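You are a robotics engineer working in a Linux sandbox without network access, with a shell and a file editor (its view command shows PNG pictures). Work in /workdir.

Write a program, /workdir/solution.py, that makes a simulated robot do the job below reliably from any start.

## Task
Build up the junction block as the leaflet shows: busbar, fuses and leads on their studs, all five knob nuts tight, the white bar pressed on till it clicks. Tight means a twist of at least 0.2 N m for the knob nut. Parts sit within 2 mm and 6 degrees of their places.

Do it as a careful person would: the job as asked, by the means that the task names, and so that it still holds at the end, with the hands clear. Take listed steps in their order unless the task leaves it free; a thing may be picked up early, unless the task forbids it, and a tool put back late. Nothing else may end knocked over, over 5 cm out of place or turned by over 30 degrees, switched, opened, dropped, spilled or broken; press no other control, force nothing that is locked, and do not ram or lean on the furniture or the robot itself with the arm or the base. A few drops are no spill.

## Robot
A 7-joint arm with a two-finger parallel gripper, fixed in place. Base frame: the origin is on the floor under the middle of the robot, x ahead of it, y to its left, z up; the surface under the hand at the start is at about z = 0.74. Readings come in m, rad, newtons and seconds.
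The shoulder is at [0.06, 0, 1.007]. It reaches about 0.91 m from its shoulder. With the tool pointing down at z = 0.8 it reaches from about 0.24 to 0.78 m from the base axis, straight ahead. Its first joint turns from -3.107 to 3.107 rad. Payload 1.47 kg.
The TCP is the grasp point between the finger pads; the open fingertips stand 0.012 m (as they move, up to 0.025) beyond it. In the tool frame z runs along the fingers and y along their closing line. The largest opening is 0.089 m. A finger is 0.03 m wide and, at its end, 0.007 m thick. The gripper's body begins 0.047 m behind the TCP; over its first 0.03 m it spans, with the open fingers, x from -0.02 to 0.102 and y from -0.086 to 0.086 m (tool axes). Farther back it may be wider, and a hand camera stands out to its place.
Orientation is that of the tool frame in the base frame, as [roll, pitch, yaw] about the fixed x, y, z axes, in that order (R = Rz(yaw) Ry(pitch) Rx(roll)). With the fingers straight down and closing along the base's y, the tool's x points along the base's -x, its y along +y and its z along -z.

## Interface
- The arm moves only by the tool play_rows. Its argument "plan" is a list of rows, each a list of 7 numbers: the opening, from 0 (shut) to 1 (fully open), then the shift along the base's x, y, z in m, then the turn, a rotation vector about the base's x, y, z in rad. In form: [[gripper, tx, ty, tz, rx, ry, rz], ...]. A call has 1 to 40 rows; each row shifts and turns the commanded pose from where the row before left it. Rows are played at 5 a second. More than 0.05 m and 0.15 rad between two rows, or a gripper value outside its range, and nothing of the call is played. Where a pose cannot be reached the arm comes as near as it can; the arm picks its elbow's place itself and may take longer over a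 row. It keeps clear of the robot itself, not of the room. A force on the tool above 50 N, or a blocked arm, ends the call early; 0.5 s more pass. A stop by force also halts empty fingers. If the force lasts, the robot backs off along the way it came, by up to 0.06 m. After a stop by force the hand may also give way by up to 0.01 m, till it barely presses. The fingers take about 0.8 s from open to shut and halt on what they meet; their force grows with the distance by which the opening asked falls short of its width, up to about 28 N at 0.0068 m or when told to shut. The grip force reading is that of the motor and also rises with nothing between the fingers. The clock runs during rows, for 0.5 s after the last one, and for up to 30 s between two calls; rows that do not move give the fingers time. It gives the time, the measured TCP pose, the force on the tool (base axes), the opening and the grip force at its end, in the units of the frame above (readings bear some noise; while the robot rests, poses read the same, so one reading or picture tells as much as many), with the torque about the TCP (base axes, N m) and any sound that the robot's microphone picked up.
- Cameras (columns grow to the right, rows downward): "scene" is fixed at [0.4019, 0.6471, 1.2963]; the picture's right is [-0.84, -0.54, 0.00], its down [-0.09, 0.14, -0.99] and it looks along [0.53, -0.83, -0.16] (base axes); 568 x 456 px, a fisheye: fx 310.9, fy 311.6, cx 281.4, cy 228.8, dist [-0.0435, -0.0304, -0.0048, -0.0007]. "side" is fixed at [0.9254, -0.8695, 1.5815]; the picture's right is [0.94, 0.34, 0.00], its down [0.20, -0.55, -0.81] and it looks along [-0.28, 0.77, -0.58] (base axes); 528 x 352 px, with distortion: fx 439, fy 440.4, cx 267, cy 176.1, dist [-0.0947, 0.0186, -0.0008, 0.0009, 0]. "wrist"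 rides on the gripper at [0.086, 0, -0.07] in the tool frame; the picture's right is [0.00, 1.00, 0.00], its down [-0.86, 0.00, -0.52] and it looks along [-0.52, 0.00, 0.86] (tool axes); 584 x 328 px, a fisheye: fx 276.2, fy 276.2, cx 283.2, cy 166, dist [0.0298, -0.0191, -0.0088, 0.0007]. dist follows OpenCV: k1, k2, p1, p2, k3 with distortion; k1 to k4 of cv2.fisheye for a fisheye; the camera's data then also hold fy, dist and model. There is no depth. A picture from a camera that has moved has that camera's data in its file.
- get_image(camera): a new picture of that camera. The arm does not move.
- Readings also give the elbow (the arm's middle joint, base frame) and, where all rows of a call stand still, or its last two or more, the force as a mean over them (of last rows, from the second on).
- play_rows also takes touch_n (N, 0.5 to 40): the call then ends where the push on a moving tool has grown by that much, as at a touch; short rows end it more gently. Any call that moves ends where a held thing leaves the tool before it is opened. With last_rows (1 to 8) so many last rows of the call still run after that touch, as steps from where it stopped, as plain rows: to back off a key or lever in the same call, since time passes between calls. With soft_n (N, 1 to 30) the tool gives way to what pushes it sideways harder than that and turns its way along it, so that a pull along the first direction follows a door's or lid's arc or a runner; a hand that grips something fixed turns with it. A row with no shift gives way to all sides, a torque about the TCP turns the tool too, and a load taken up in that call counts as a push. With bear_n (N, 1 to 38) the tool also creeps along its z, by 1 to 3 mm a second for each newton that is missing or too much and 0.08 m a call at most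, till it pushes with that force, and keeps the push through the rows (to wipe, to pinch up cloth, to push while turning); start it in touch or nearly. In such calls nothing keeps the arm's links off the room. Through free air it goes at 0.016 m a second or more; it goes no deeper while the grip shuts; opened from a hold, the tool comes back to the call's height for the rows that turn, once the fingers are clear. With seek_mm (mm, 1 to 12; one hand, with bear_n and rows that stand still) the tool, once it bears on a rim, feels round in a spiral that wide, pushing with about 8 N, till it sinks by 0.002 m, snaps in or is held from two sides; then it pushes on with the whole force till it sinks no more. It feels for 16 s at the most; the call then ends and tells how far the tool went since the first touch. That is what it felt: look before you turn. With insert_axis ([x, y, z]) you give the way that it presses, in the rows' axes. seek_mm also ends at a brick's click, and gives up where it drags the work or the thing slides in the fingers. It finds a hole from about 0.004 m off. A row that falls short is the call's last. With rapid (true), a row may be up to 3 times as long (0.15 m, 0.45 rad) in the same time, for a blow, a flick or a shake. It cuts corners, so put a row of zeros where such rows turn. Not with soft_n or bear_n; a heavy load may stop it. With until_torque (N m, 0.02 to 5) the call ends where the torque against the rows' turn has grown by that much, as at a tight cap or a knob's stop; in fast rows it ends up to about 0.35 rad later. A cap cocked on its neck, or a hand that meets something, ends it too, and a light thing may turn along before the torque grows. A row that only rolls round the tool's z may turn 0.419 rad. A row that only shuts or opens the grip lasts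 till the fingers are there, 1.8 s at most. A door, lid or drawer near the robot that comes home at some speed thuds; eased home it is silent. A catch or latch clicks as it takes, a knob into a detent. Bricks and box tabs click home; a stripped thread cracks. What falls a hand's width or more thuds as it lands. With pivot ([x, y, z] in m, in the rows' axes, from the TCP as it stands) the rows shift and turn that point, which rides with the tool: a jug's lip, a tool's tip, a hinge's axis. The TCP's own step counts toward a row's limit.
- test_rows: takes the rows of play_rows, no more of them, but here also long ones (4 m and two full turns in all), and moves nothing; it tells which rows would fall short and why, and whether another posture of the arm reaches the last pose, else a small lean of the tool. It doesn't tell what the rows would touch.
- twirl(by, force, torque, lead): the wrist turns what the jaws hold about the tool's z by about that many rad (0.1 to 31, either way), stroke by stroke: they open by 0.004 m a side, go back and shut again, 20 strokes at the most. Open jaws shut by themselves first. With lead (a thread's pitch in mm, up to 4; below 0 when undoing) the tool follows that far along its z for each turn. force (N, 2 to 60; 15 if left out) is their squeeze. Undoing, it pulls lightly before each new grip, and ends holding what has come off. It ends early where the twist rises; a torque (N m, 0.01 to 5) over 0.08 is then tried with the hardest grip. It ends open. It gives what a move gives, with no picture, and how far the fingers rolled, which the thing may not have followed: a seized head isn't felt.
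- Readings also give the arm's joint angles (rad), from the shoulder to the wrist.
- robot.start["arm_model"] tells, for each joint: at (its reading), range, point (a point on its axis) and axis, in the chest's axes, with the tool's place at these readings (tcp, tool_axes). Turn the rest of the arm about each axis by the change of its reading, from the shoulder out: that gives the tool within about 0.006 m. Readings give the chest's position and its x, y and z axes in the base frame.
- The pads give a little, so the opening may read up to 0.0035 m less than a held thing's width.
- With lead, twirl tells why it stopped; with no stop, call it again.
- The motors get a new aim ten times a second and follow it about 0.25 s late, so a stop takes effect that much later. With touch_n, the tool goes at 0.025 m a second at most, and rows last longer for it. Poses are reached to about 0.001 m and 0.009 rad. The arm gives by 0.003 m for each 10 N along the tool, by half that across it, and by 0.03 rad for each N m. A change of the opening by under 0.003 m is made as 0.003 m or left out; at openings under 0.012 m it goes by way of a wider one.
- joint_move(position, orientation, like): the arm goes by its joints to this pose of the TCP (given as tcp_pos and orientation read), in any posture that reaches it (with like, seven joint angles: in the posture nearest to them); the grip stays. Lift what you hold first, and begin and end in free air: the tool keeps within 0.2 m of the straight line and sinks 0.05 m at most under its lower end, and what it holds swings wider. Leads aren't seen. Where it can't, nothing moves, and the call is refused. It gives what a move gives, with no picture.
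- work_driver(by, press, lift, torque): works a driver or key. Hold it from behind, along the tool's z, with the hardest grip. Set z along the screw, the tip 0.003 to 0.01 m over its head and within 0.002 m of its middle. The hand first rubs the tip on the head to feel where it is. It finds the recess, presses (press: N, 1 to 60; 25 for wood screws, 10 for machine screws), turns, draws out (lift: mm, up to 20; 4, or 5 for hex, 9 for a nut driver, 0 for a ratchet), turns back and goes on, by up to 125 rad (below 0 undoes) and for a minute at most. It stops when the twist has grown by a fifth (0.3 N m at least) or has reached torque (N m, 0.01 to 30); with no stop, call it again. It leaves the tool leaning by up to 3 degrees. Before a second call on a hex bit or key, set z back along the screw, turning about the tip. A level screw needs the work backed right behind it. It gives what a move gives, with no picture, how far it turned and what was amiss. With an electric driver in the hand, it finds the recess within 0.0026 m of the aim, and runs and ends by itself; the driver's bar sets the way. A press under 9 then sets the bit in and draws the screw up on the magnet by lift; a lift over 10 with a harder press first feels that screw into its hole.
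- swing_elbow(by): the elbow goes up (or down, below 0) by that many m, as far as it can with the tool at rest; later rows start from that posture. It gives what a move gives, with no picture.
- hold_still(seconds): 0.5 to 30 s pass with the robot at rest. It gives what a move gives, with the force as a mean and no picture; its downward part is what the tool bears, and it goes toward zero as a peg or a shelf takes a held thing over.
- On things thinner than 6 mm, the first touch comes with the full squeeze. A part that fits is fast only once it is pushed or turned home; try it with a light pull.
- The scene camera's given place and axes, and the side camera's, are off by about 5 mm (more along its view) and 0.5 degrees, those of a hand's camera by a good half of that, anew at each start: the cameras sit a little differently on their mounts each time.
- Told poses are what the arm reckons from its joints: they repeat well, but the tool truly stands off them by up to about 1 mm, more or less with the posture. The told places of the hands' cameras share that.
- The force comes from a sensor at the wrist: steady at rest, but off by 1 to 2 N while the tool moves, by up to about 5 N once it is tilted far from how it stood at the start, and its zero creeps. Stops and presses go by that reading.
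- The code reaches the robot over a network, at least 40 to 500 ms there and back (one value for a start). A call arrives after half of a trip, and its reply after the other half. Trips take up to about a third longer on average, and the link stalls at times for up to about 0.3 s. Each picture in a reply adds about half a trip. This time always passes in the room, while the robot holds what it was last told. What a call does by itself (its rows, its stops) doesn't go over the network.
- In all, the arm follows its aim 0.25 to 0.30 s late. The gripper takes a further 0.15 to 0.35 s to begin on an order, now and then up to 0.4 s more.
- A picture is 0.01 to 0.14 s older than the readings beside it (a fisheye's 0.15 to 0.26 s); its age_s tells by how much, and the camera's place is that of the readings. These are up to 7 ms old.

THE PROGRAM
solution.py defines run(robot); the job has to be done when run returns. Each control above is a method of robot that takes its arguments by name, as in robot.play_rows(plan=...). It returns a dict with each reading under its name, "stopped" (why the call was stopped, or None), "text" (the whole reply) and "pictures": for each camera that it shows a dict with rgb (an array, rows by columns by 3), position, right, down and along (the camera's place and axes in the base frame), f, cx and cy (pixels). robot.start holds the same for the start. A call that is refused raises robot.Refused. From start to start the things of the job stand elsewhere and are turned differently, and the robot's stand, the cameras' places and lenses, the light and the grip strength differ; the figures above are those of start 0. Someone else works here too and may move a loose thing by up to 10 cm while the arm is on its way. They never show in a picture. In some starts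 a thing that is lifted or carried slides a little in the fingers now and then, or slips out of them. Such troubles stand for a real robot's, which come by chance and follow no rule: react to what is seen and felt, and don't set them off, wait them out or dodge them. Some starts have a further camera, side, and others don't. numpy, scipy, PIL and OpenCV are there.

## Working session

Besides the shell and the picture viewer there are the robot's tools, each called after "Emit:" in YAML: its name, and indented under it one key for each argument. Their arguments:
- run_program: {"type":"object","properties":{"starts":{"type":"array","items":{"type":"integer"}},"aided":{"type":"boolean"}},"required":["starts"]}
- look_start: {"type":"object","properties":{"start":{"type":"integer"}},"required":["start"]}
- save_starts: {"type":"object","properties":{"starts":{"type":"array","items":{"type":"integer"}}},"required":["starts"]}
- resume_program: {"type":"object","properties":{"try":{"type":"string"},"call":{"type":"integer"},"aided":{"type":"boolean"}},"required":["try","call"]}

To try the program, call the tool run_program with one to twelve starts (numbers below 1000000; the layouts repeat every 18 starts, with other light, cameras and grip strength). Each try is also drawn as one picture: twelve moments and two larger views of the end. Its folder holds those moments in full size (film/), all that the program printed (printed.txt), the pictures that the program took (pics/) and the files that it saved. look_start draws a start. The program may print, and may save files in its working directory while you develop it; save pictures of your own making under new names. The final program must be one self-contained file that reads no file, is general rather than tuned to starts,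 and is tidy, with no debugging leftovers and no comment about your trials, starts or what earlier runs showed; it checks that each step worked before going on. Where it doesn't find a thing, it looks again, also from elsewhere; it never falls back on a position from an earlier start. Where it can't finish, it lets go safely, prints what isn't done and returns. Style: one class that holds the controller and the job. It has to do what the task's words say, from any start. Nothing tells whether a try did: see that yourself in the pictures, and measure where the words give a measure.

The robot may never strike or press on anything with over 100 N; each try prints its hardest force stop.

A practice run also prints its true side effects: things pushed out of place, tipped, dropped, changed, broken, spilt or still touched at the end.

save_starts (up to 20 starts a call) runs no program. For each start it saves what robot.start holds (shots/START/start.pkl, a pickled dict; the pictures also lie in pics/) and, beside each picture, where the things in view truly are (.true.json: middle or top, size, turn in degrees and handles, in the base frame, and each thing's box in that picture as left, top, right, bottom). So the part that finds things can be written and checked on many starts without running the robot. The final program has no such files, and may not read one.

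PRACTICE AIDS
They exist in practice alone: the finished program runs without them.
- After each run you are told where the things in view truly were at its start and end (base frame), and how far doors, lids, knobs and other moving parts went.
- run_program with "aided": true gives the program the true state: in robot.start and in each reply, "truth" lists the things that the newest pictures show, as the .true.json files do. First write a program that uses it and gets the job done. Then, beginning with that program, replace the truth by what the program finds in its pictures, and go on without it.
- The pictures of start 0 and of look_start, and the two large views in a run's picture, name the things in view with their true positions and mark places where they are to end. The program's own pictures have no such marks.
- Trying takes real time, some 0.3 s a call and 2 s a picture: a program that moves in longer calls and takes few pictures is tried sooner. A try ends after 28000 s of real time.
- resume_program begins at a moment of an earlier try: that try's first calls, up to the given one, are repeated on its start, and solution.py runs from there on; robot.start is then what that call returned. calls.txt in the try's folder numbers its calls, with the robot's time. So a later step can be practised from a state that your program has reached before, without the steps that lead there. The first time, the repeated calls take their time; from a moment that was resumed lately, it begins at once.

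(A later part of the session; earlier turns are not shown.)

```bash
cd /workdir; ls; ls dev src; wc -l src/*; python dev/summ.py '048*' | head -150
```

```text
__pycache__
dev
old
pics
runs
shots
solution.py
src
start0
v
dev:
aim.py
base.py
bench.py
cal.py
cal2.py
col.py
e1.py
e10.py
e11.py
e2.py
e3.py
e6.py
e7.py
e8.py
e9.py
ed.py
exp_seek.py
fing.py
fit.py
ins.py
leaf.py
lib.py
m3.py
m4.py
mk.sh
mock.py
mock2.py
mos.py
q.py
q2.py
rain.py
raw.py
reach.py
sheet.py
sol.py
summ.py
t1.py
t10.py
t2.py
t20.py
t3.py
t30.py
t31.py
t32.py
t33.py
t34.py
t35.py
t36.py
t37.py
t38.py
t39.py
t4.py
t40.py
t41.py
t42.py
t43.py
t44.py
t45.py
t46.py
t5.py
t50.py
t51.py
t52.py
t53.py
t54.py
t55.py
t56.py
t6.py
t7.py
t8.py
t9.py
tests
v1.py

src:
a_geometry.py
b_vision.py
c_job.py
z_dev.py
  268 src/a_geometry.py
  246 src/b_vision.py
 1058 src/c_job.py
   93 src/z_dev.py
 1665 total
048_start125 cpu 131.84906603200002 table 739 | #61 thread busbar short 12.0; #83 blue fuse: a move ended early (the held thing left the tool (practice); #155 blue lead: a move ended early (the held thing left the tool (practice); #166 weak id blue lead none; #175 weak id blue lead none; #193 weak id blue lead none; #223 weak id blue lead none; #223 blue lead: it was not found; #264 unwind blue lead; #294 Stopped: blue lead: it was not found. Not done: blue lead, yellow lead
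048_start126 cpu 252.339860045 table 739.8 mo | #60 down nut; #82 down busbar; #100 grip short 0.1 busbar; #127 blue fuse: a move ended early (stopped in row 5: the held thing left t; #151 thread blue fuse short 13.7; #175 yellow fuse: a move ended early (the held thing left the tool (practic; #186 weak id yellow fuse none; #198 wipe yellow fuse; #202 yellow fuse: it could not be gripped where it lay; #271 yellow lead: a move ended early (stopped in row 5: the held thing left; #293 yellow lead: a move ended early (the held thing left the tool (practic; #304 weak id yellow lead none; #313 weak id yellow lead sup 0.31 right 0.59; #331 weak id yellow lead none; #362 weak id yellow lead none; #362 yellow lead: it was not found; #367 unwind yellow lead; #433 Stopped: yellow lead: it was not found. Not done: yellow lead, red lea
048_start127 cpu 244.40669352 table 739.7 mou | #61 thread busbar short 6.1; #110 yellow fuse: a move ended early (the held thing left the tool (practic; #121 weak id yellow fuse sup 0.25 right 0.66; #131 weak id yellow fuse sup 0.25 right 0.67; #149 weak id yellow fuse sup 0.26 right 0.67; #179 weak id yellow fuse sup 0.42 right 0.73; #182 wipe yellow fuse; #185 yellow fuse: it could not be gripped where it lay; #207 down yellow fuse; #218 weak id yellow fuse sup 0.5 right 0.7; #227 weak id yellow fuse sup 0.52 right 0.7; #230 hover yellow fuse sup 0.5 right 0.58; #238 down yellow fuse; #262 thread yellow fuse short 13.5; #336 down red lead; #358 red lead: a move ended early (the held thing left the tool (practice)); #382 thread red lead short 10.0; #406 nut: a move ended early (the held thing left the tool (practice)); #426 nut: a move ended early (the held thing left the tool (practice)); #446 nut: a move ended early (the held thing left the tool (practice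)); #495 twirl again; #624 unwind nut; #644 down nut; #666 nut: a move ended early (the held thing left the tool (practice)); #677 weak id nut none none; #697 down nut; #720 down nut
048_start128 cpu 211.71730165099999 table 739 | #84 blue fuse: a move ended early (the held thing left the tool (practice); #155 blue lead: a move ended early (stopped in row 7: the held thing left t; #166 weak id blue lead sup 0.18 right 0.44; #186 down blue lead; #200 wipe blue lead; #224 blue lead: a move ended early (the held thing left the tool (practice); #296 down red lead; #320 thread red lead short 9.8; #516 down nut; #521 unwind nut; #582 stroke stop left 1.9; #605 nut: a move ended early (the held thing left the tool (practice)); #616 weak id nut none none; #675 seated nut sup 0.2 right 0.97; #695 down bar
048_start129 cpu 170.27616644999998 table 740 | #59 down bar; #81 down blue fuse; #95 wipe busbar; #99 busbar: it could not be gripped where it lay; #122 down busbar; #146 thread busbar short 12.6; #172 thread blue fuse short 13.4; #199 thread yellow fuse short 13.9; #242 hover yellow lead sup 0.05 right 0.0; #242 yellow lead: it is no longer where it was; #266 thread yellow lead short 9.2; #292 thread red lead short 12.1; #316 nut: a move ended early (the held thing left the tool (practice)); #327 weak id nut none none; #347 down nut; #429 start ['True', 'False', '5.8', '0.6']; #438 start ['True', 'False', '5.2', '0.3']; #559 down nut; #580 nut: a move ended early (stopped in row 9: the held thing left the too; #656 nut: a move ended early (the held thing left the tool (practice)); #667 weak id nut none none; #676 weak id nut sup 0.24 right 0.85; #705 down nut; #768 stroke stop left 2.7
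048_start130 cpu 180.214457298 table 739.9 mo | #59 busbar: a move ended early (the held thing left the tool (practice)); #83 thread busbar short 12.8; #134 thread yellow fuse short 14.1; #158 down blue lead; #182 thread blue lead short 11.8; #206 down yellow lead; #226 yellow lead: a move ended early (the held thing left the tool (practic; #250 thread yellow lead short 8.8; #276 thread red lead short 11.2; #400 stroke stop left 1.6; #423 nut: a move ended early (the held thing left the tool (practice)); #434 weak id nut none none; #454 down nut; #534 nut: a move ended early (stopped in row 21: the held thing left the to; #604 weak id nut none none; #624 down nut; #646 down nut; #709 stroke stop left 1.7; #732 down bar; #763 press 31 False; #767 press 38 False; #771 press 34 False; #775 press 34 False; #775 bar: it did not click, so it is taken to lie upside down; #797 down bar; #811 wipe bar; #825 wipe bar
048_start131 cpu 266.85045503099997 table 739 | #60 busbar: a move ended early (the held thing left the tool (practice)); #74 hover busbar sup 0.24 right 0.86; #82 busbar: a move ended early (the held thing left the tool (practice)); #100 grip short 0.2 busbar; #100 busbar: the jaws did not close on it; #147 blue fuse: a move ended early (the held thing left the tool (practice); #219 blue lead: a move ended early (the held thing left the tool (practice); #241 down blue lead; #255 wipe blue lead; #279 blue lead: a move ended early (the held thing left the tool (practice); #326 down yellow lead; #373 down red lead; #538 down nut; #619 down nut; #641 down nut; #663 nut: a move ended early (the held thing left the tool (practice)); #674 weak id nut none none; #694 down nut; #716 down nut; #856 down bar
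048_start132 cpu 188.38982017900003 table 740 | #59 busbar: a move ended early (the held thing left the tool (practice)); #70 weak id busbar sup 0.35 right 0.58; #79 weak id busbar sup 0.29 right 0.57; #97 weak id busbar sup 0.34 right 0.58; #133 busbar: the jaws did not close on it; #144 weak id busbar none none; #153 weak id busbar none none; #171 weak id busbar none none; #203 weak id busbar none none; #203 busbar: it was not found; #241 unwind busbar none; #274 Stopped: busbar: it was not found. Not done: busbar, blue fuse, yellow
048_start133 cpu 210.959006419 table 739.7 mo | #59 busbar: a move ended early (the held thing left the tool (practice)); #81 busbar: a move ended early (the held thing left the tool (practice)); #105 thread busbar short 11.7; #131 thread blue fuse short 13.7; #155 yellow fuse: a move ended early (the held thing left the tool (practic; #202 down blue lead; #274 down red lead; #295 red lead: a move ended early (stopped in row 5: the held thing left th; #309 wipe red lead; #399 stroke stop left 1.6; #522 stroke stop left 1.7; #528 unwind nut; #548 nut: a move ended early (the held thing left the tool (practice)); #559 weak id nut none none; #568 weak id nut sup 0.04 right 0.96; #597 down nut; #619 nut: a move ended early (the held thing left the tool (practice)); #630 weak id nut sup 0.17 right 0.84; #639 weak id nut none none; #657 weak id nut none none; #687 weak id nut none none; #687 nut: it was not found; #706 nut: a move ended early (stopped in row 5: the held thing left the too; #717 weak id nut none none; #737 down nut; #760 down nut; #765 unwind nut; #890 Stopped: nut: it was not found. Not done: nut, bar
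048_start134 cpu 599.6261307049999 table 739. | #59 down bar; #83 thread busbar short 11.2; #108 blue fuse: a move ended early (the held thing left the tool (practice); #119 weak id blue fuse none; #141 thread blue fuse short 12.7; #167 thread yellow fuse short 12.9; #191 down blue lead; #213 blue lead: a move ended early (the held thing left the tool (practice); #235 down blue lead; #249 wipe blue lead; #273 blue lead: a move ended early (the held thing left the tool (practice); #287 wipe blue lead; #300 weak id nut sup 0.18 right 0.38; #320 down nut; #325 unwind nut; #337 wipe blue lead; #353 wipe blue lead; #377 down blue lead; #391 wipe blue lead; #414 blue lead: a move ended early (the held thing left the tool (practice); #426 weak id blue lead none; #438 wipe blue lead; #487 yellow lead: a move ended early (the held thing left the tool (practic; #498 weak id yellow lead none; #518 yellow lead: a move ended early (the held thing left the tool (practic; #540 down yellow lead; #554 wipe yellow lead; #604 thread red lead short 10.0; #628 down nut; #691 stroke stop left 1.8; #760 stroke stop left 3.1; #783 nut: a move ended early (the held thing left the tool (practice)); #794 weak id nut none none; #814 down nut; #834 nut: a move ended early (the held thing left the tool (practice)); #845 weak id nut sup 0.28 right 0.91; #856 nut: a move ended early (the held thing left the tool (practice)); #919 stroke stop left 1.9; #942 down nut; #965 down nut; #976 weak id nut sup 0.25 right 0.92; #985 weak id nut sup 0.25 right 0.92; #1037 stroke stop left 1.7; #1049 weak id nut sup 0.14 right 0.83; #1069 nut: a move ended early (the held thing left the tool (practice)); #1080 weak id nut sup 0.11 right 0.97; #1100 down nut; #1111 weak id nut sup 0.25 right 0.86; #1122 nut: a move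 ended early (the held thing left the tool (practice)); #1133 weak id nut none none; #1142 weak id nut sup 0.07 right 0.99; #1160 weak id nut sup 0.08 right 0.99; #1191 weak id nut sup 0.11 right 0.98; #1191 nut: it was not found; #1234 down nut; #1245 weak id nut sup 0.27 right 0.9; #1317 thread bar short 8.8; #1328 seated bar sup 0.26 right 0.94
048_start135 cpu 210.668969183 table 740.5 mo | #48 weak id yellow lead sup 0.6 right 0.68; #57 weak id yellow lead sup 0.6 right 0.71; #66 busbar: a move ended early (the held thing left the tool (practice)); #77 weak id yellow lead sup 0.57 right 0.71; #80 hover yellow lead sup 0.7 right 0.61; #88 down yellow lead; #99 weak id busbar sup 0.61 right 0.42; #108 weak id busbar sup 0.72 right 0.43; #126 weak id busbar sup 0.71 right 0.44; #156 weak id busbar sup 0.81 right 0.58; #156 busbar: it was not found; #164 unwind busbar; #191 weak id busbar sup 0.81 right 0.65; #200 weak id busbar sup 0.82 right 0.64; #218 weak id busbar sup 0.84 right 0.65; #248 weak id busbar sup 0.74 right 0.65; #248 busbar: it was not found; #271 weak id busbar sup 0.6 right 0.6; #280 weak id busbar sup 0.56 right 0.55; #298 weak id busbar sup 0.57 right 0.55; #304 unwind busbar; #331 weak id busbar sup 0.82 right 0.61; #331 busbar: it was not found; #363 weak id busbar sup 0.81 right 0.6; #372 weak id busbar sup 0.76 right 0.57; #390 weak id busbar sup 0.84 right 0.61; #420 weak id busbar sup 0.79 right 0.66; #420 busbar: it was not found; #443 weak id busbar sup 0.71 right 0.64; #452 weak id busbar sup 0.69 right 0.66; #470 weak id busbar sup 0.71 right 0.67; #500 weak id busbar sup 0.77 right 0.64; #500 busbar: it was not found; #502 Stopped: busbar: it was not found. Not done: busbar, blue fuse, yellow
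048_start136 cpu 198.015889463 table 740.0 mo | #61 thread busbar short 11.5; #85 blue fuse: a move ended early (the held thing left the tool (practice); #96 weak id blue fuse none; #116 down blue fuse; #121 unwind blue fuse; #144 thread blue fuse short 13.1; #170 thread yellow fuse short 13.3; #219 down yellow lead; #268 thread red lead short 8.5; #352 nut: a move ended early (the held thing left the tool (practice)); #363 weak id nut none none; #383 down nut; #405 nut: a move ended early (the held thing left the tool (practice)); #427 down nut; #495 stroke stop left 2.4; #518 nut: a move ended early (the held thing left the tool (practice)); #529 weak id nut none none; #538 weak id nut none none; #556 weak id nut none none; #597 nut: a move ended early (the held thing left the tool (practice)); #619 nut: a move ended early (the held thing left the tool (practice)); #630 weak id nut none none; #650 nut: a move ended early (the held thing left the tool (practice)); #713 stroke stop left 2.1; #725 weak id nut none none; #745 down nut; #767 down nut; #839 stroke stop left 2.1; #851 weak id nut none none; #871 down nut; #893 nut: a move ended early (the held thing left the tool (practice)); #904 weak id nut sup 0.11 right 0.73; #913 weak id nut none none; #931 weak id nut none none; #973 down nut; #993 nut: a move ended early (the held thing left the tool (practice)); #1077 down bar; #1099 bar: a move ended early (the held thing left the tool (practice))
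```

```bash
cd /workdir; sed -n 1,520p src/c_job.py
```

```text
# ------------------------------------------------------------------------------------------ job

SHOULDER = np.array([60.0, 0.0, 1007.0])
ARM_REACH = 645.0       # from the shoulder to the wrist, with the elbow not quite straight
WRIST = (247.0, 76.0)   # how far the wrist lies behind the TCP, and off the tool's axis
ROLL_LIMIT = 2.7        # of the camera, either way from pointing away from the shoulder
PITCH_LIMITS = (-0.52, 1.08)
THREAD = 1.25           # the studs' pitch
CABLE = 6.3             # the leads' radius
STROKE = 4.9            # one turn of the wrist on a nut

# The leaflet's steps in their order: each part and its place in the block's frame.
STEPS = [('busbar', shift(0, 0, 40) @ turn(z=pi / 2)),
         ('blue fuse', shift(-25.5, -55, 40)), ('yellow fuse', shift(-25.5, 55, 40)),
         ('blue lead', shift(-51, -55, 44.7)), ('yellow lead', shift(-51, 55, 44.7)),
         ('red lead', shift(0, 0, 43.5)),
         ('nut', shift(0, 55, 44.3)), ('nut', shift(0, 0, 46)), ('nut', shift(0, -55, 44.3)),
         ('nut', shift(-51, 55, 47.2)), ('nut', shift(-51, -55, 47.2)),
         ('bar', shift(-136, 0, 59) @ turn(z=pi / 2))]
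BUILT_UP = model([box((-70, 20), (-75, 75), (30, 82), 'any'),      # the room that the parts will take
                  box((-195, -70), (-70, 70), (0, 66), 'any')], 6.0)

# Holds on the parts: the width in the jaws, the point that is gripped and how far the fingertips
# pass it. The second group is for parts that lie on their side or back.
HOLDS = {name: Record(width=width, point=point, depth=depth) for name, width, point, depth in [
    ('busbar', 20, (0, 0, 1.5), 4), ('fuse', 19, (0, 0, 6.8), 1.8), ('lead', 13, (-44, 0, 6.3), 4.8),
    ('nut', 26.6, (0, 0, 20.5), 4.5), ('bar', 16, (0, 0, 7), 4),
    ('nut neck', 16, (0, 0, 4), 3.5), ('fuse tabs', 68, (0, 0, 3.5), 3),
    ('fuse side', 13.6, (0, 0, 6.8), 1.8), ('bar side', 14, (0, 0, 7), 4)]}

# For each kind of part:
#   others: further places along the part to grip it by
#   turns: the number of its turns onto itself about the vertical
#   lists: the rolls about its length at which it can lie
#   hover: how far over its place it hangs clear of the studs
#   rest: how far over its place it may come to rest once it is on them
KINDS = {
    'busbar': Record(others=(-25, 25), turns=2, lists=(0,), hover=21, rest=5.5),
    'fuse': Record(others=(-8, 8), turns=2, lists=(0, pi / 2, -pi / 2, pi), hover=20, rest=5.5),
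    'lead': Record(others=(12, -25, -55, -83, -134), turns=1, lists=np.arange(-2, 4) * pi / 3, hover=22, rest=4.5),
    'nut': Record(turns=24, hover=16, rest=12),
    'bar': Record(others=(-65, -35, 35, 65), turns=2, lists=(0, pi / 2), hover=18, rest=8),
}
PITCHES = (0, 0.3, -0.3, 0.55, 0.8, 1.0)
NUDGES = [(0, 0), (0, 0), (0.9, 0), (-0.9, 0), (0, 0.9), (0, -0.9)]

LYING = (3, 3, 1e-3, 1e-4, 1e-4, 0.05)      # how far a pose may be off, for fit_edges
LOOSE = (3, 3, 3, 0.1, 0.1, 0.1)
MOUNT = (3, 3, 3, 0.005, 0.005, 0.005)
SETTLED = (0.5, 0.5, 1e-3, 1e-4, 1e-4, 0.002)
GRIPPED = (0.6, 0.2, 0.02, 0.003, 0.003, 0.003)
FIRM = (0.1, 0.2, 0.02, 0.003, 0.003, 0.003)


def telling_materials(name):
    return {'block': ['slate'], 'board': ['white'], 'busbar': ['copper'], 'bar': ['white'],
            'nut': ['black', 'brass']}.get(name, name.split()[:1])


def lowest(thing):
    return carried(thing.pose, thing.shape.corners)[:, 2].min()


def middle(thing):
    return carried(thing.pose, thing.shape.middle)


def is_on_stud(part, place):
    return (part.name == 'nut' and norm((part.pose - place)[:2, 3]) < 4 and tilt(part.pose) < 0.25
            and part.pose[2, 3] < place[2, 3] + 12)


def resting(shape, attitude, x, y, z):
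    """The pose of the shape in that attitude, with its middle over (x, y), standing at height z."""
    centre = carried(attitude, shape.middle)
    return shift(x - centre[0], y - centre[1], z - carried(attitude, shape.corners)[:, 2].min()) @ attitude


def half_turn(shape, axis):
    return about(shape.middle, turn(*pi * np.array(axis)))


def rolled(shape, roll):
    """The attitude of the shape, rolled so about its length, with both of its ends on the ground."""
    x, _, z = carried(turn(x=roll), shape.corners).T
    rise = z[x < shape.middle[0]].min() - z[x > shape.middle[0]].min()
    return turn(y=-rise / np.ptp(x)) @ turn(x=roll)


def ways_to_grip(part):
    """Lists of ways to take the part as it lies. Those of the first list bring it on, to its place or
    toward upright. The others, ever more awkward, serve to move it to where one of those can be had."""
    def ways(hold, headings, pitches=PITCHES, asides=(0,), alongs=(0,), skews=(0,)):
        return [Record(hold=HOLDS[hold], heading=heading, pitch=pitch, aside=aside, along=along, skew=skew)
                for heading, pitch, aside, along, skew in product(headings, pitches, asides, alongs, skews)]

    name, pose = part.name.split()[-1], part.pose
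    if name != 'nut':
        roll, headings = list_angle(pose), bearing(pose[:, 0]) + np.array([0, pi])
        hold = name + ' side' if 1 < abs(roll) < 2 and name + ' side' in HOLDS else name
        alongs = [along for along in part.kind.others if HOLDS[hold].point[0] + along > part.shape.low[0]]
        rest = ways(hold, headings, alongs=(0, *alongs), skews=(0, -0.3, 0.3, -0.6, 0.6, -0.9, 0.9))
        if abs(roll) < 1 or name == 'bar':
            best = ways(hold, headings[:part.kind.turns], (0,))
        elif name == 'lead':
            best = []
        else:
            best = ways('fuse tabs', headings[:1 + (abs(roll) > 2)] - np.sign(roll) * pi / 2, (-0.25,), (-6,))
    else:
        all_round = bearing(pose[:, 2]) + np.arange(24) * pi / 12
        headings = all_round if np.sin(tilt(pose)) < 0.15 else all_round[::12]
        if tilt(pose) < 0.7:
            best, rest = ways('nut', headings, (0,)), ways('nut', all_round, asides=(0, -7, 7))
        elif tilt(pose) > 2.3:
            best = ways('nut neck', headings, PITCH_LIMITS[:1], (-4, -9))
            rest = ways('nut neck', all_round, asides=(-4, -9))
        else:
            best = ways('nut', headings[:1], [max(PITCH_LIMITS[1] - 0.05 - tilt(pose), PITCH_LIMITS[0])])
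            rest = ways('nut', headings, skews=(0, -0.4, 0.4))
    return [best] + [[way for way in rest if (abs(way.pitch) > 0.6) + 2 * np.ceil(abs(way.skew) / 0.7) == rank]
                     for rank in range(6)]


def arm_state(tool):
    """The tool's azimuth, radius and height round the shoulder, its roll and its lean."""
    offset = tool[:3, 3] - SHOULDER
    local = turn(z=-bearing(offset)) @ tool
    axis = np.cross([0, 0, -1], local[:3, 2])
    lean = axis / (norm(axis) + 1e-12) * (pi - tilt(tool))
    roll = bearing((turn(*-lean) @ local)[:3, 0])
    return np.array([bearing(offset), norm(offset[:2]), tool[2, 3], roll, *lean[:2]])


def arm_pose(azimuth, radius, z, roll, lean_x, lean_y):
    return (shift(*SHOULDER[:2]) @ turn(z=azimuth) @ shift(radius, 0, z) @ turn(lean_x, lean_y)
            @ hand(roll))


def wrist(tool):
    side = carried(inv(tool), SHOULDER)[:2]
    return carried(tool, [*side / norm(side) * WRIST[1], -WRIST[0]])


def in_reach(tool):
    return 230 < norm(wrist(tool) - SHOULDER) < ARM_REACH - 2 and abs(arm_state(tool)[3]) < ROLL_LIMIT


def overreach(tool):
    """The level shift by which the wrist lies beyond the arm's reach."""
    x, y, z = wrist(tool) - SHOULDER
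    return max(1 - np.sqrt(max(ARM_REACH ** 2 - z ** 2, 0)) / np.hypot(x, y), 0) * np.array([x, y, 0])


def drawn_in(tool):
    return shift(*-overreach(tool)) @ tool


def leaned_in(tool, pivot, headway):
    """The pose, leaned about the pivot as far as it takes for it to be reached with room to rise."""
    lean = np.cross(overreach(shift(z=headway) @ tool), [0, 0, 1]) / (wrist(tool) - pivot)[2]
    return about(pivot, turn(*lean)) @ tool


def straight(start, end, step, angle=0.14):
    """Poses from start to end, at most step and angle apart."""
    move, rotation = end[:3, 3] - start[:3, 3], rotation_vector(end @ inv(start))
    count = max(1, int(np.ceil(max(norm(move) / step, norm(rotation) / angle))))
    return [shift(*part * move) @ about(start[:3, 3], turn(*part * rotation)) @ start
            for part in np.arange(1, count + 1) / count]


def box_distance(points, low, high):
    outside = np.maximum(np.maximum(low - points, points - high), 0)
    return np.sqrt(np.einsum('ij,ij->i', outside, outside).min(initial=1e4))


class JunctionBlockJob:
    """Moves the arm, keeps track of the things on the table and does the leaflet's steps.

    A step that meets a setback raises RuntimeError; the part is then looked for and taken anew.
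    """

    def __init__(self, robot):
        self.robot = robot
        self.heard = ''                 # the sounds since the last part was picked up
        self.note(robot.start)
        self.aim = self.tool            # the commanded pose
        self.opening = FULL_OPENING     # the commanded opening
        self.balance = np.ones(3, np.float32)
        self.mount = np.eye(4)          # from the camera's told place to its true one
        self.camera_on_tool = inv(self.tool) @ self.view_of(robot.start).camera
        self.table_z = 740.0
        self.table = self.block = None
        self.things = []                # all that stands on the table
        self.held = None                # the part in the jaws; its grip is its pose in the tool
        self.to_do = list(STEPS)

    # ------------------------------------------------------------------------------------ moving

    def note(self, reply):
        roll, pitch, yaw = reply['orientation']
        self.tool = (shift(*1000 * np.array(reply['tcp_pos'])) @ turn(z=yaw) @ turn(y=pitch)
                     @ turn(x=roll))
        self.width = 1000 * reply['grip_width']
        self.heard += reply.get('text', '').partition('heard:')[2].partition('\n')[0]
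        self.reply = reply

    def play(self, poses, still=0, **options):
        """Moves the tool through the poses and tells whether it got to the last."""
        poses = [self.aim, *poses]
        poses += poses[-1:] * still
        for first in range(0, len(poses) - 1, 40):
            batch = poses[first:first + 41]
            self.note(self.robot.play_rows(plan=self.rows(batch), **options))
            if self.reply['stopped'] or 'out of reach' in self.reply['text']:
                self.aim = self.tool
                return False
            self.aim = batch[-1]
        return True

    def rows(self, poses):
        return [[float(value) for value in (self.opening / FULL_OPENING, *(b - a)[:3, 3] / 1000,
                                            *rotation_vector(b @ inv(a)))]
                for a, b in zip(poses, poses[1:])]

    def glide(self, goal, way=None):
        """Moves through free air, straight or along the way, and makes sure that it arrives."""
        for tolerance in (2, 2, 3, 4):
            if not self.play(way or straight(self.aim, goal, 15), still=2):
                raise RuntimeError(f'a move ended early ({self.reply["stopped"] or "out of reach"})')
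            # An error comes partly from friction in the joints, which the next move clears, and
            # partly from contacts, which leave the commanded pose uncertain.
            error = inv(self.aim) @ self.tool
            move, rotation = error[:3, 3], rotation_vector(error)
            arrived = max(norm(move), 100 * norm(rotation)) < tolerance
            share = 0.3 if arrived else 0.55
            self.aim, way = self.aim @ shift(*share * move) @ turn(*share * rotation), None
            if arrived:
                return
        raise RuntimeError('the arm does not follow')

    def rise(self, height):
        self.glide(drawn_in(shift(z=height) @ self.aim))

    def bear(self, force, rows):
        """Pushes down with that force for a while and eases off."""
        for push in (force, 1):
            self.play([], still=rows, bear_n=push)
        self.aim = shift(z=self.tool[2, 3] - self.aim[2, 3]) @ self.aim

    def lower(self, goal, beyond, touch):
        """Goes down to the goal and so far beyond, or till it touches; tells how far over the goal
        it stopped."""
        near, end = (shift(z=min(z, self.aim[2, 3] - goal[2, 3])) @ goal for z in (10 - beyond, -beyond))
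        if not self.play(straight(self.aim, near, 5) + straight(near, end, 2), touch_n=touch):
            self.aim = shift(z=self.tool[2, 3] - goal[2, 3]) @ goal
        return self.aim[2, 3] - goal[2, 3]

    def set_opening(self, opening):
        self.opening = min(opening, FULL_OPENING)
        self.play([], still=2)

    def cloud(self, without=None):
        """Points on the skin of all that the hand has to keep clear of."""
        points = np.vstack([np.zeros((0, 3))] + [carried(thing.pose, thing.shape.skin)
                                                 for thing in self.known(without, self.held)])
        return points[points[:, 2] > self.table_z + 1]

    def clearance(self, tool, opening, cloud, load=None):
        """How near the hand in that pose, with the part in it, comes to the points."""
        points = carried(inv(tool), cloud)
        gap = norm(cloud - wrist(tool), axis=1).min(initial=200) - 55
        if load:
            gap = min(gap, box_distance(carried(inv(load.grip), points), load.shape.low, load.shape.high))
        points[:, 1] = abs(points[:, 1])
        points = points[(points[:, 1] < 130) & (abs(points[:, 0] - 40) < 120)]
        return min(gap, *(box_distance(points, *corners)
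                          for corners in (*finger_boxes(opening), *body_boxes(opening))))

    def headroom(self, tool, opening):
        """How far the hand's body and the wrist stay over the table."""
        corners = [corner for low, high in body_boxes(opening) for corner in product(
            (low[0], high[0]), (-high[1], high[1]), (low[2], high[2]))]
        return min(carried(tool, corners)[:, 2].min(), wrist(tool)[2] - 55) - self.table_z

    def routes(self, goal):
        """Ways to the goal, up, round the shoulder and down, that keep clear of everything."""
        start, end, cloud = arm_state(self.aim), arm_state(goal), self.cloud()
        if start[3] * self.reply['joint angles'][6] > 1:
            start[3] -= np.sign(start[3]) * 2 * pi
        # Empty fingers come to their new opening on the way.
        openings = [self.width] if self.held else np.linspace(self.opening, self.width, 3)

        def leg(a, b, fineness=1):
            d = b - a
            count = int(np.ceil(fineness * max(norm([d[0] * max(a[1], b[1]), d[1], d[2]]) / 40,
                                               (abs(d[0] + d[3]) + norm(d[4:]) * (1 + abs(d[0]))) / 0.14)))
            return [drawn_in(arm_pose(*a + d * (i + 1) / count)) for i in range(count)]

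        def is_free(tool):
            loads = [Record(pose=tool @ self.held.grip, shape=self.held.shape)] if self.held else []
            return (self.headroom(tool, max(openings)) > 30
                    and carried(tool, (0, 0, TIP))[2] > self.table_z + 42
                    and all(lowest(load) > self.table_z + 38 for load in loads)
                    and all(self.clearance(tool, opening, cloud, self.held) > 7
                            for opening in {round(opening) for opening in openings}))

        for radius, rise in product((900, 520, 420), (0, 15, 30, 50, 80, 120, 170, 230)):
            floor = min(start[2], end[2]) + rise
            stops = [[state[0], r, max(state[2], floor), *state[3:]] for state, r in (
                (start, start[1]), (start, min(start[1], radius)),
                (end, min(end[1], radius)), (end, end[1]))]
            stops = np.array([start, *stops, end])
            if is_free(drawn_in(arm_pose(*stops[1]))) and all(
                    is_free(tool) for a, b in zip(stops[1:4], stops[2:5]) for tool in leg(a, b, 2)) and all(
                    self.clearance(tool, openings[0], cloud) > 1 for tool in leg(stops[4], end, 4)):
                yield [tool for a, b in zip(stops, stops[1:]) for tool in leg(a, b)] or [goal]

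    def travel(self, goal, then=None):
        """Goes to the goal if there is a way to it, and on from it to then; tells if there was."""
        for way in islice(self.routes(goal), 3):
            trial = [self.aim, *way[::-1][::len(way) // 36 + 1][::-1], goal if then is None else then]
            if 'would fall short' not in self.robot.test_rows(plan=self.rows(trial)):
                self.glide(goal, way)
                return True
        return False

    def unwind(self):
        """Brings the empty arm back to its usual posture if its joints have wound up."""
        joints, azimuth = self.reply['joint angles'], arm_state(self.aim)[0]
        if abs(joints[2]) > 1.4 or abs(joints[4]) > 1.6:
            goal = arm_pose(azimuth, 440, self.table_z + 330, 0, 0, 0)
            if not self.travel(goal):
                self.play(straight(self.aim, shift(z=150) @ self.aim, 30))
            self.note(self.robot.joint_move(position=(goal[:3, 3] / 1000).tolist(),
                                            orientation=[pi, 0.0, float(azimuth)],
                                            like=[float(azimuth), 0.0, 0.0, 1.9, 0.0, 1.4, 0.0]))
            trace('unwind', joints, self.reply['joint angles'], self)
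            self.aim = self.tool

    # ----------------------------------------------------------------------------------- looking

    def view_of(self, reply):
        return make_view(reply['pictures']['wrist'], self.tool, self.width, self.balance, self.mount)

    def look(self):
        return self.view_of(self.robot.get_image(camera='wrist'))

    def known(self, *without):
        return [thing for thing in self.things if all(thing is not other for other in without)]

    def scenery(self, *without):
        return [self.table, *self.known(*without)]

    def look_around(self):
        """Pictures of the whole table, from high up."""
        self.opening, views = FULL_OPENING, []
        stops = list(zip(np.radians(np.arange(-72, 73, 24)), [0.9, 0.6] * 4))
        for azimuth, lean in stops if arm_state(self.aim)[0] < 0 else stops[::-1]:
            self.unwind()
            if self.travel(arm_pose(azimuth, 440, self.table_z + 330, 0, 0, -lean)):
                views.append(self.look())
        return views

    def look_at(self, target, count, distance, without=None):
        """Pictures of a point from so many sides."""
        self.opening, views, cloud = FULL_OPENING, [], self.cloud()
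        choices = []
        for roll, pitch, farther in product(np.arange(-2.4, 2.5, 0.4), (0, 0.3, 0.6, 0.9), (1, 1.25, 1.6)):
            tool = hand(bearing(target - SHOULDER) + roll, pitch)
            camera = tool @ self.camera_on_tool
            tool = shift(*target - carried(camera, (0, 0, distance * farther))) @ tool
            eye = carried(tool, self.camera_on_tool[:3, 3])
            if in_reach(tool) and self.clearance(tool, FULL_OPENING, cloud) > 20:
                covered = hidden(target + np.c_[ring(10, 6), np.zeros(6)], eye, self.known(without))
                choices.append(Record(tool=tool, ray=camera[:3, 2], roll=roll,
                                      cost=pitch + 2 * (farther - 1) + 4 * covered.mean()))
        rays = []
        while choices and len(views) < count:
            roll = arm_state(self.aim)[3]
            choices.sort(key=lambda choice: choice.cost + 0.15 * abs(choice.roll - roll) + sum(
                5 * max(0.75 - norm(choice.ray - ray), 0) for ray in rays))
            choice = choices.pop(0)
            if self.travel(choice.tool):
                views.append(self.look())
                rays.append(choice.ray)
        return views

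    def look_over_block(self):
        return self.look_at(carried(self.block.pose, (-50, 0, 40)), 4, 210, self.block)

    def add(self, name, shape, pose):
        self.things.append(Record(name=name, shape=shape, pose=pose, kind=KINDS.get(name.split()[-1]),
                                  grip=None, misses=[], setbacks=0, done=False))
        return self.things[-1]

    def supports(self, name, spot, without):
        """The heights at which a part may lie at the spot: on the table or on what stands there."""
        heights = {0, 18} if name == 'busbar' else {0}
        for thing in self.known(without):
            for solid in thing.shape.solids:
                corners = np.float32(carried(thing.pose, solid.corners))
                outline = cv2.convexHull(corners[:, :2].copy())
                if solid.material and cv2.pointPolygonTest(outline, tuple(spot[:2].tolist()), True) > -18:
                    heights.add(round(corners[:, 2].max() - self.table_z))
        return [self.table_z + height for height in heights if height < 62]

    def search(self, name, shape, views, area, gain, width, without=None):
        """The best place for the shape among the unexplained patches of its material, or None."""
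        known, results = self.scenery(without), []
        attitudes = [turn(z=yaw) for yaw in np.linspace(0, 2 * pi, 72, endpoint=False)]
        if name == 'nut':
            attitudes = [np.eye(4), turn(x=pi)]
        mask = sum(gain[material].clip(0) for material in telling_materials(name)) > 0.35
        for outline in blobs(area, mask, width)[:10]:
            centre, sides, _ = cv2.minAreaRect(outline)
            if max(sides) > 0.4 * shape.radius and norm(centre - SHOULDER[:2]) < 930:
                heights = self.supports(name, np.array(centre), without)
                poses = [resting(shape, attitude, *centre, z) for attitude in attitudes for z in heights]
                step = max(1.5, shape.radius / 40)
                results += match(shape, poses, 25 + 0.3 * shape.radius, step, views, known)[:1]
        best, best_merit = None, 0
        for result in results:
            if result.news > 0.3 and result.right > 0.55:
                fit = fit_edges(shape, result.pose, views, known[1:], LYING, searches=(3, 2, 1.5))
                if result.news + result.right + fit.support > best_merit:
                    best, best_merit = fit.pose, result.news + result.right + fit.support
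        return best

    def read_table(self, views):
        """Finds the table, the block and all that is in the way."""
        area = grid((300, 0, self.table_z), 950, 4)
        mats = blobs(area, mosaic(views, area, [])[1]['mat'] > 0.5, 20)
        if not mats:
            raise RuntimeError('the table was not found')
        (x, y), (length, depth), angle = cv2.minAreaRect(mats[0])
        top = box((4 - length / 2, length / 2 - 4), (4 - depth / 2, depth / 2 - 4), (-1, 0), 'mat')
        self.table = Record(shape=model([top], 200),
                            pose=shift(x, y, self.table_z) @ turn(z=np.radians(angle)))
        self.things = []
        gain = mosaic(views, area, self.scenery())[0]
        pose = self.search('block', SHAPES['block'], views, area, gain, 100)
        if pose is None:
            raise RuntimeError('the block was not found')
        self.block = self.add('block', SHAPES['block'], pose)
        for outline in blobs(area, gain['white'] > 0.4, 20)[:1]:
            leaflet, centre = leaflet_model('white'), outline.mean(0)
            poses = [resting(leaflet, turn(z=bearing(centre) + yaw), *centre, self.table_z)
                     for yaw in np.arange(-1.4, 1.4, 0.07)]
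            pose = match(leaflet, poses, 200, 8, views, self.scenery())[0].pose
            pose = fit_edges(leaflet, pose, views, self.things, (10, 10, *LYING[2:]),
                             searches=(8, 5, 3, 2)).pose
            self.add('leaflet', leaflet_model('any'), pose)
        gain = mosaic(views, area, self.scenery())[0]
        pose = self.search('board', SHAPES['board'], views, area, gain, 30)
        if pose is not None:
            self.add('board', SHAPES['board'], pose)
        gain = mosaic(views, area, self.scenery())[0]
        for outline in blobs(area, gain['any'] * (gain['mat'] == 0) > 0.6, 44):
            corners = cv2.boxPoints(cv2.minAreaRect(outline))
            corners += 12 * (corners - corners.mean(0)) / norm(corners - corners.mean(0), axis=1)[:, None]
            solid = prism(*[np.c_[corners, np.full(4, z)] for z in (0, 110)], 'any')
            self.add('clutter', model([solid], 10), shift(z=self.table_z))

    def find_parts(self, views):
        """Adds the parts that are not yet known: first the plain ones, then fainter and higher ones."""
        names = [name for name, _ in STEPS] + ['green fuse']
        for height, width in ((10, 12), (10, 7), (30, 7)):
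            missing = Counter(names) - Counter(thing.name for thing in self.things)
            if missing:
                area = grid((300, 0, self.table_z + height), 950, 3)
                gain = mosaic(views, area, self.scenery())[0]
            for name in sorted(missing.elements(), key=lambda name: (-SHAPES[name].radius, name)):
                pose = self.search(name, SHAPES[name], views, area, gain, width if name == 'nut' else 7)
                if pose is not None:
                    self.add(name, SHAPES[name], pose)

    def calibrate(self, overview):
        """Measures the block from all sides, and with it how the camera sits on its mount."""
        block = self.block
        views = overview + self.look_over_block()

        def adjust(freedom, searches):
            fit = fit_edges(block.shape, block.pose, views, self.known(block), freedom,
                            mount_freedom=MOUNT, searches=searches)
            if fit.support < 0.3:
                raise RuntimeError('the block could not be measured')
            block.pose, self.mount = fit.pose, self.mount @ fit.mount
            for view in views:
                view.camera = view.camera @ fit.mount

        adjust((5, 5, 3, *LYING[3:]), np.repeat((14, 10, 7, 5, 3, 2), 3))
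        self.opening = 0
        deck = block.pose @ shift(-45, 0, DECK + TIP) @ hand(0)
        if not self.travel(shift(z=35) @ deck) or self.lower(deck, 8, 3) < -7:
            raise RuntimeError('the height of the block could not be felt')
        self.bear(3, 4)
        self.table_z = self.tool[2, 3] - TIP - DECK
        self.rise(45)
        for thing in self.scenery():
            thing.pose[2, 3] = self.table_z
        adjust(LYING, np.repeat((6, 4, 3, 2, 1.5), 2))

    def take_stock(self):
        """Finds everything on the table."""
        views = self.look_around()
        self.balance = colour_balance(views)
        for view in views:
            view.image *= self.balance
        self.read_table(views)
        self.calibrate(views)
        for thing in self.things:
            fits = [fit_edges(thing.shape, thing.pose @ turn(z=yaw), views, self.known(thing), LYING)
                    for yaw in {'board': (0, pi), 'leaflet': (0,)}.get(thing.name, ())]
            thing.pose = max(fits, key=lambda fit: fit.support).pose if fits else thing.pose
        self.find_parts(views)

    def identify(self, part, views):
        """Works out how the part lies near its known place; tells whether it is there."""
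        shape, known = part.shape, self.scenery(part)
```

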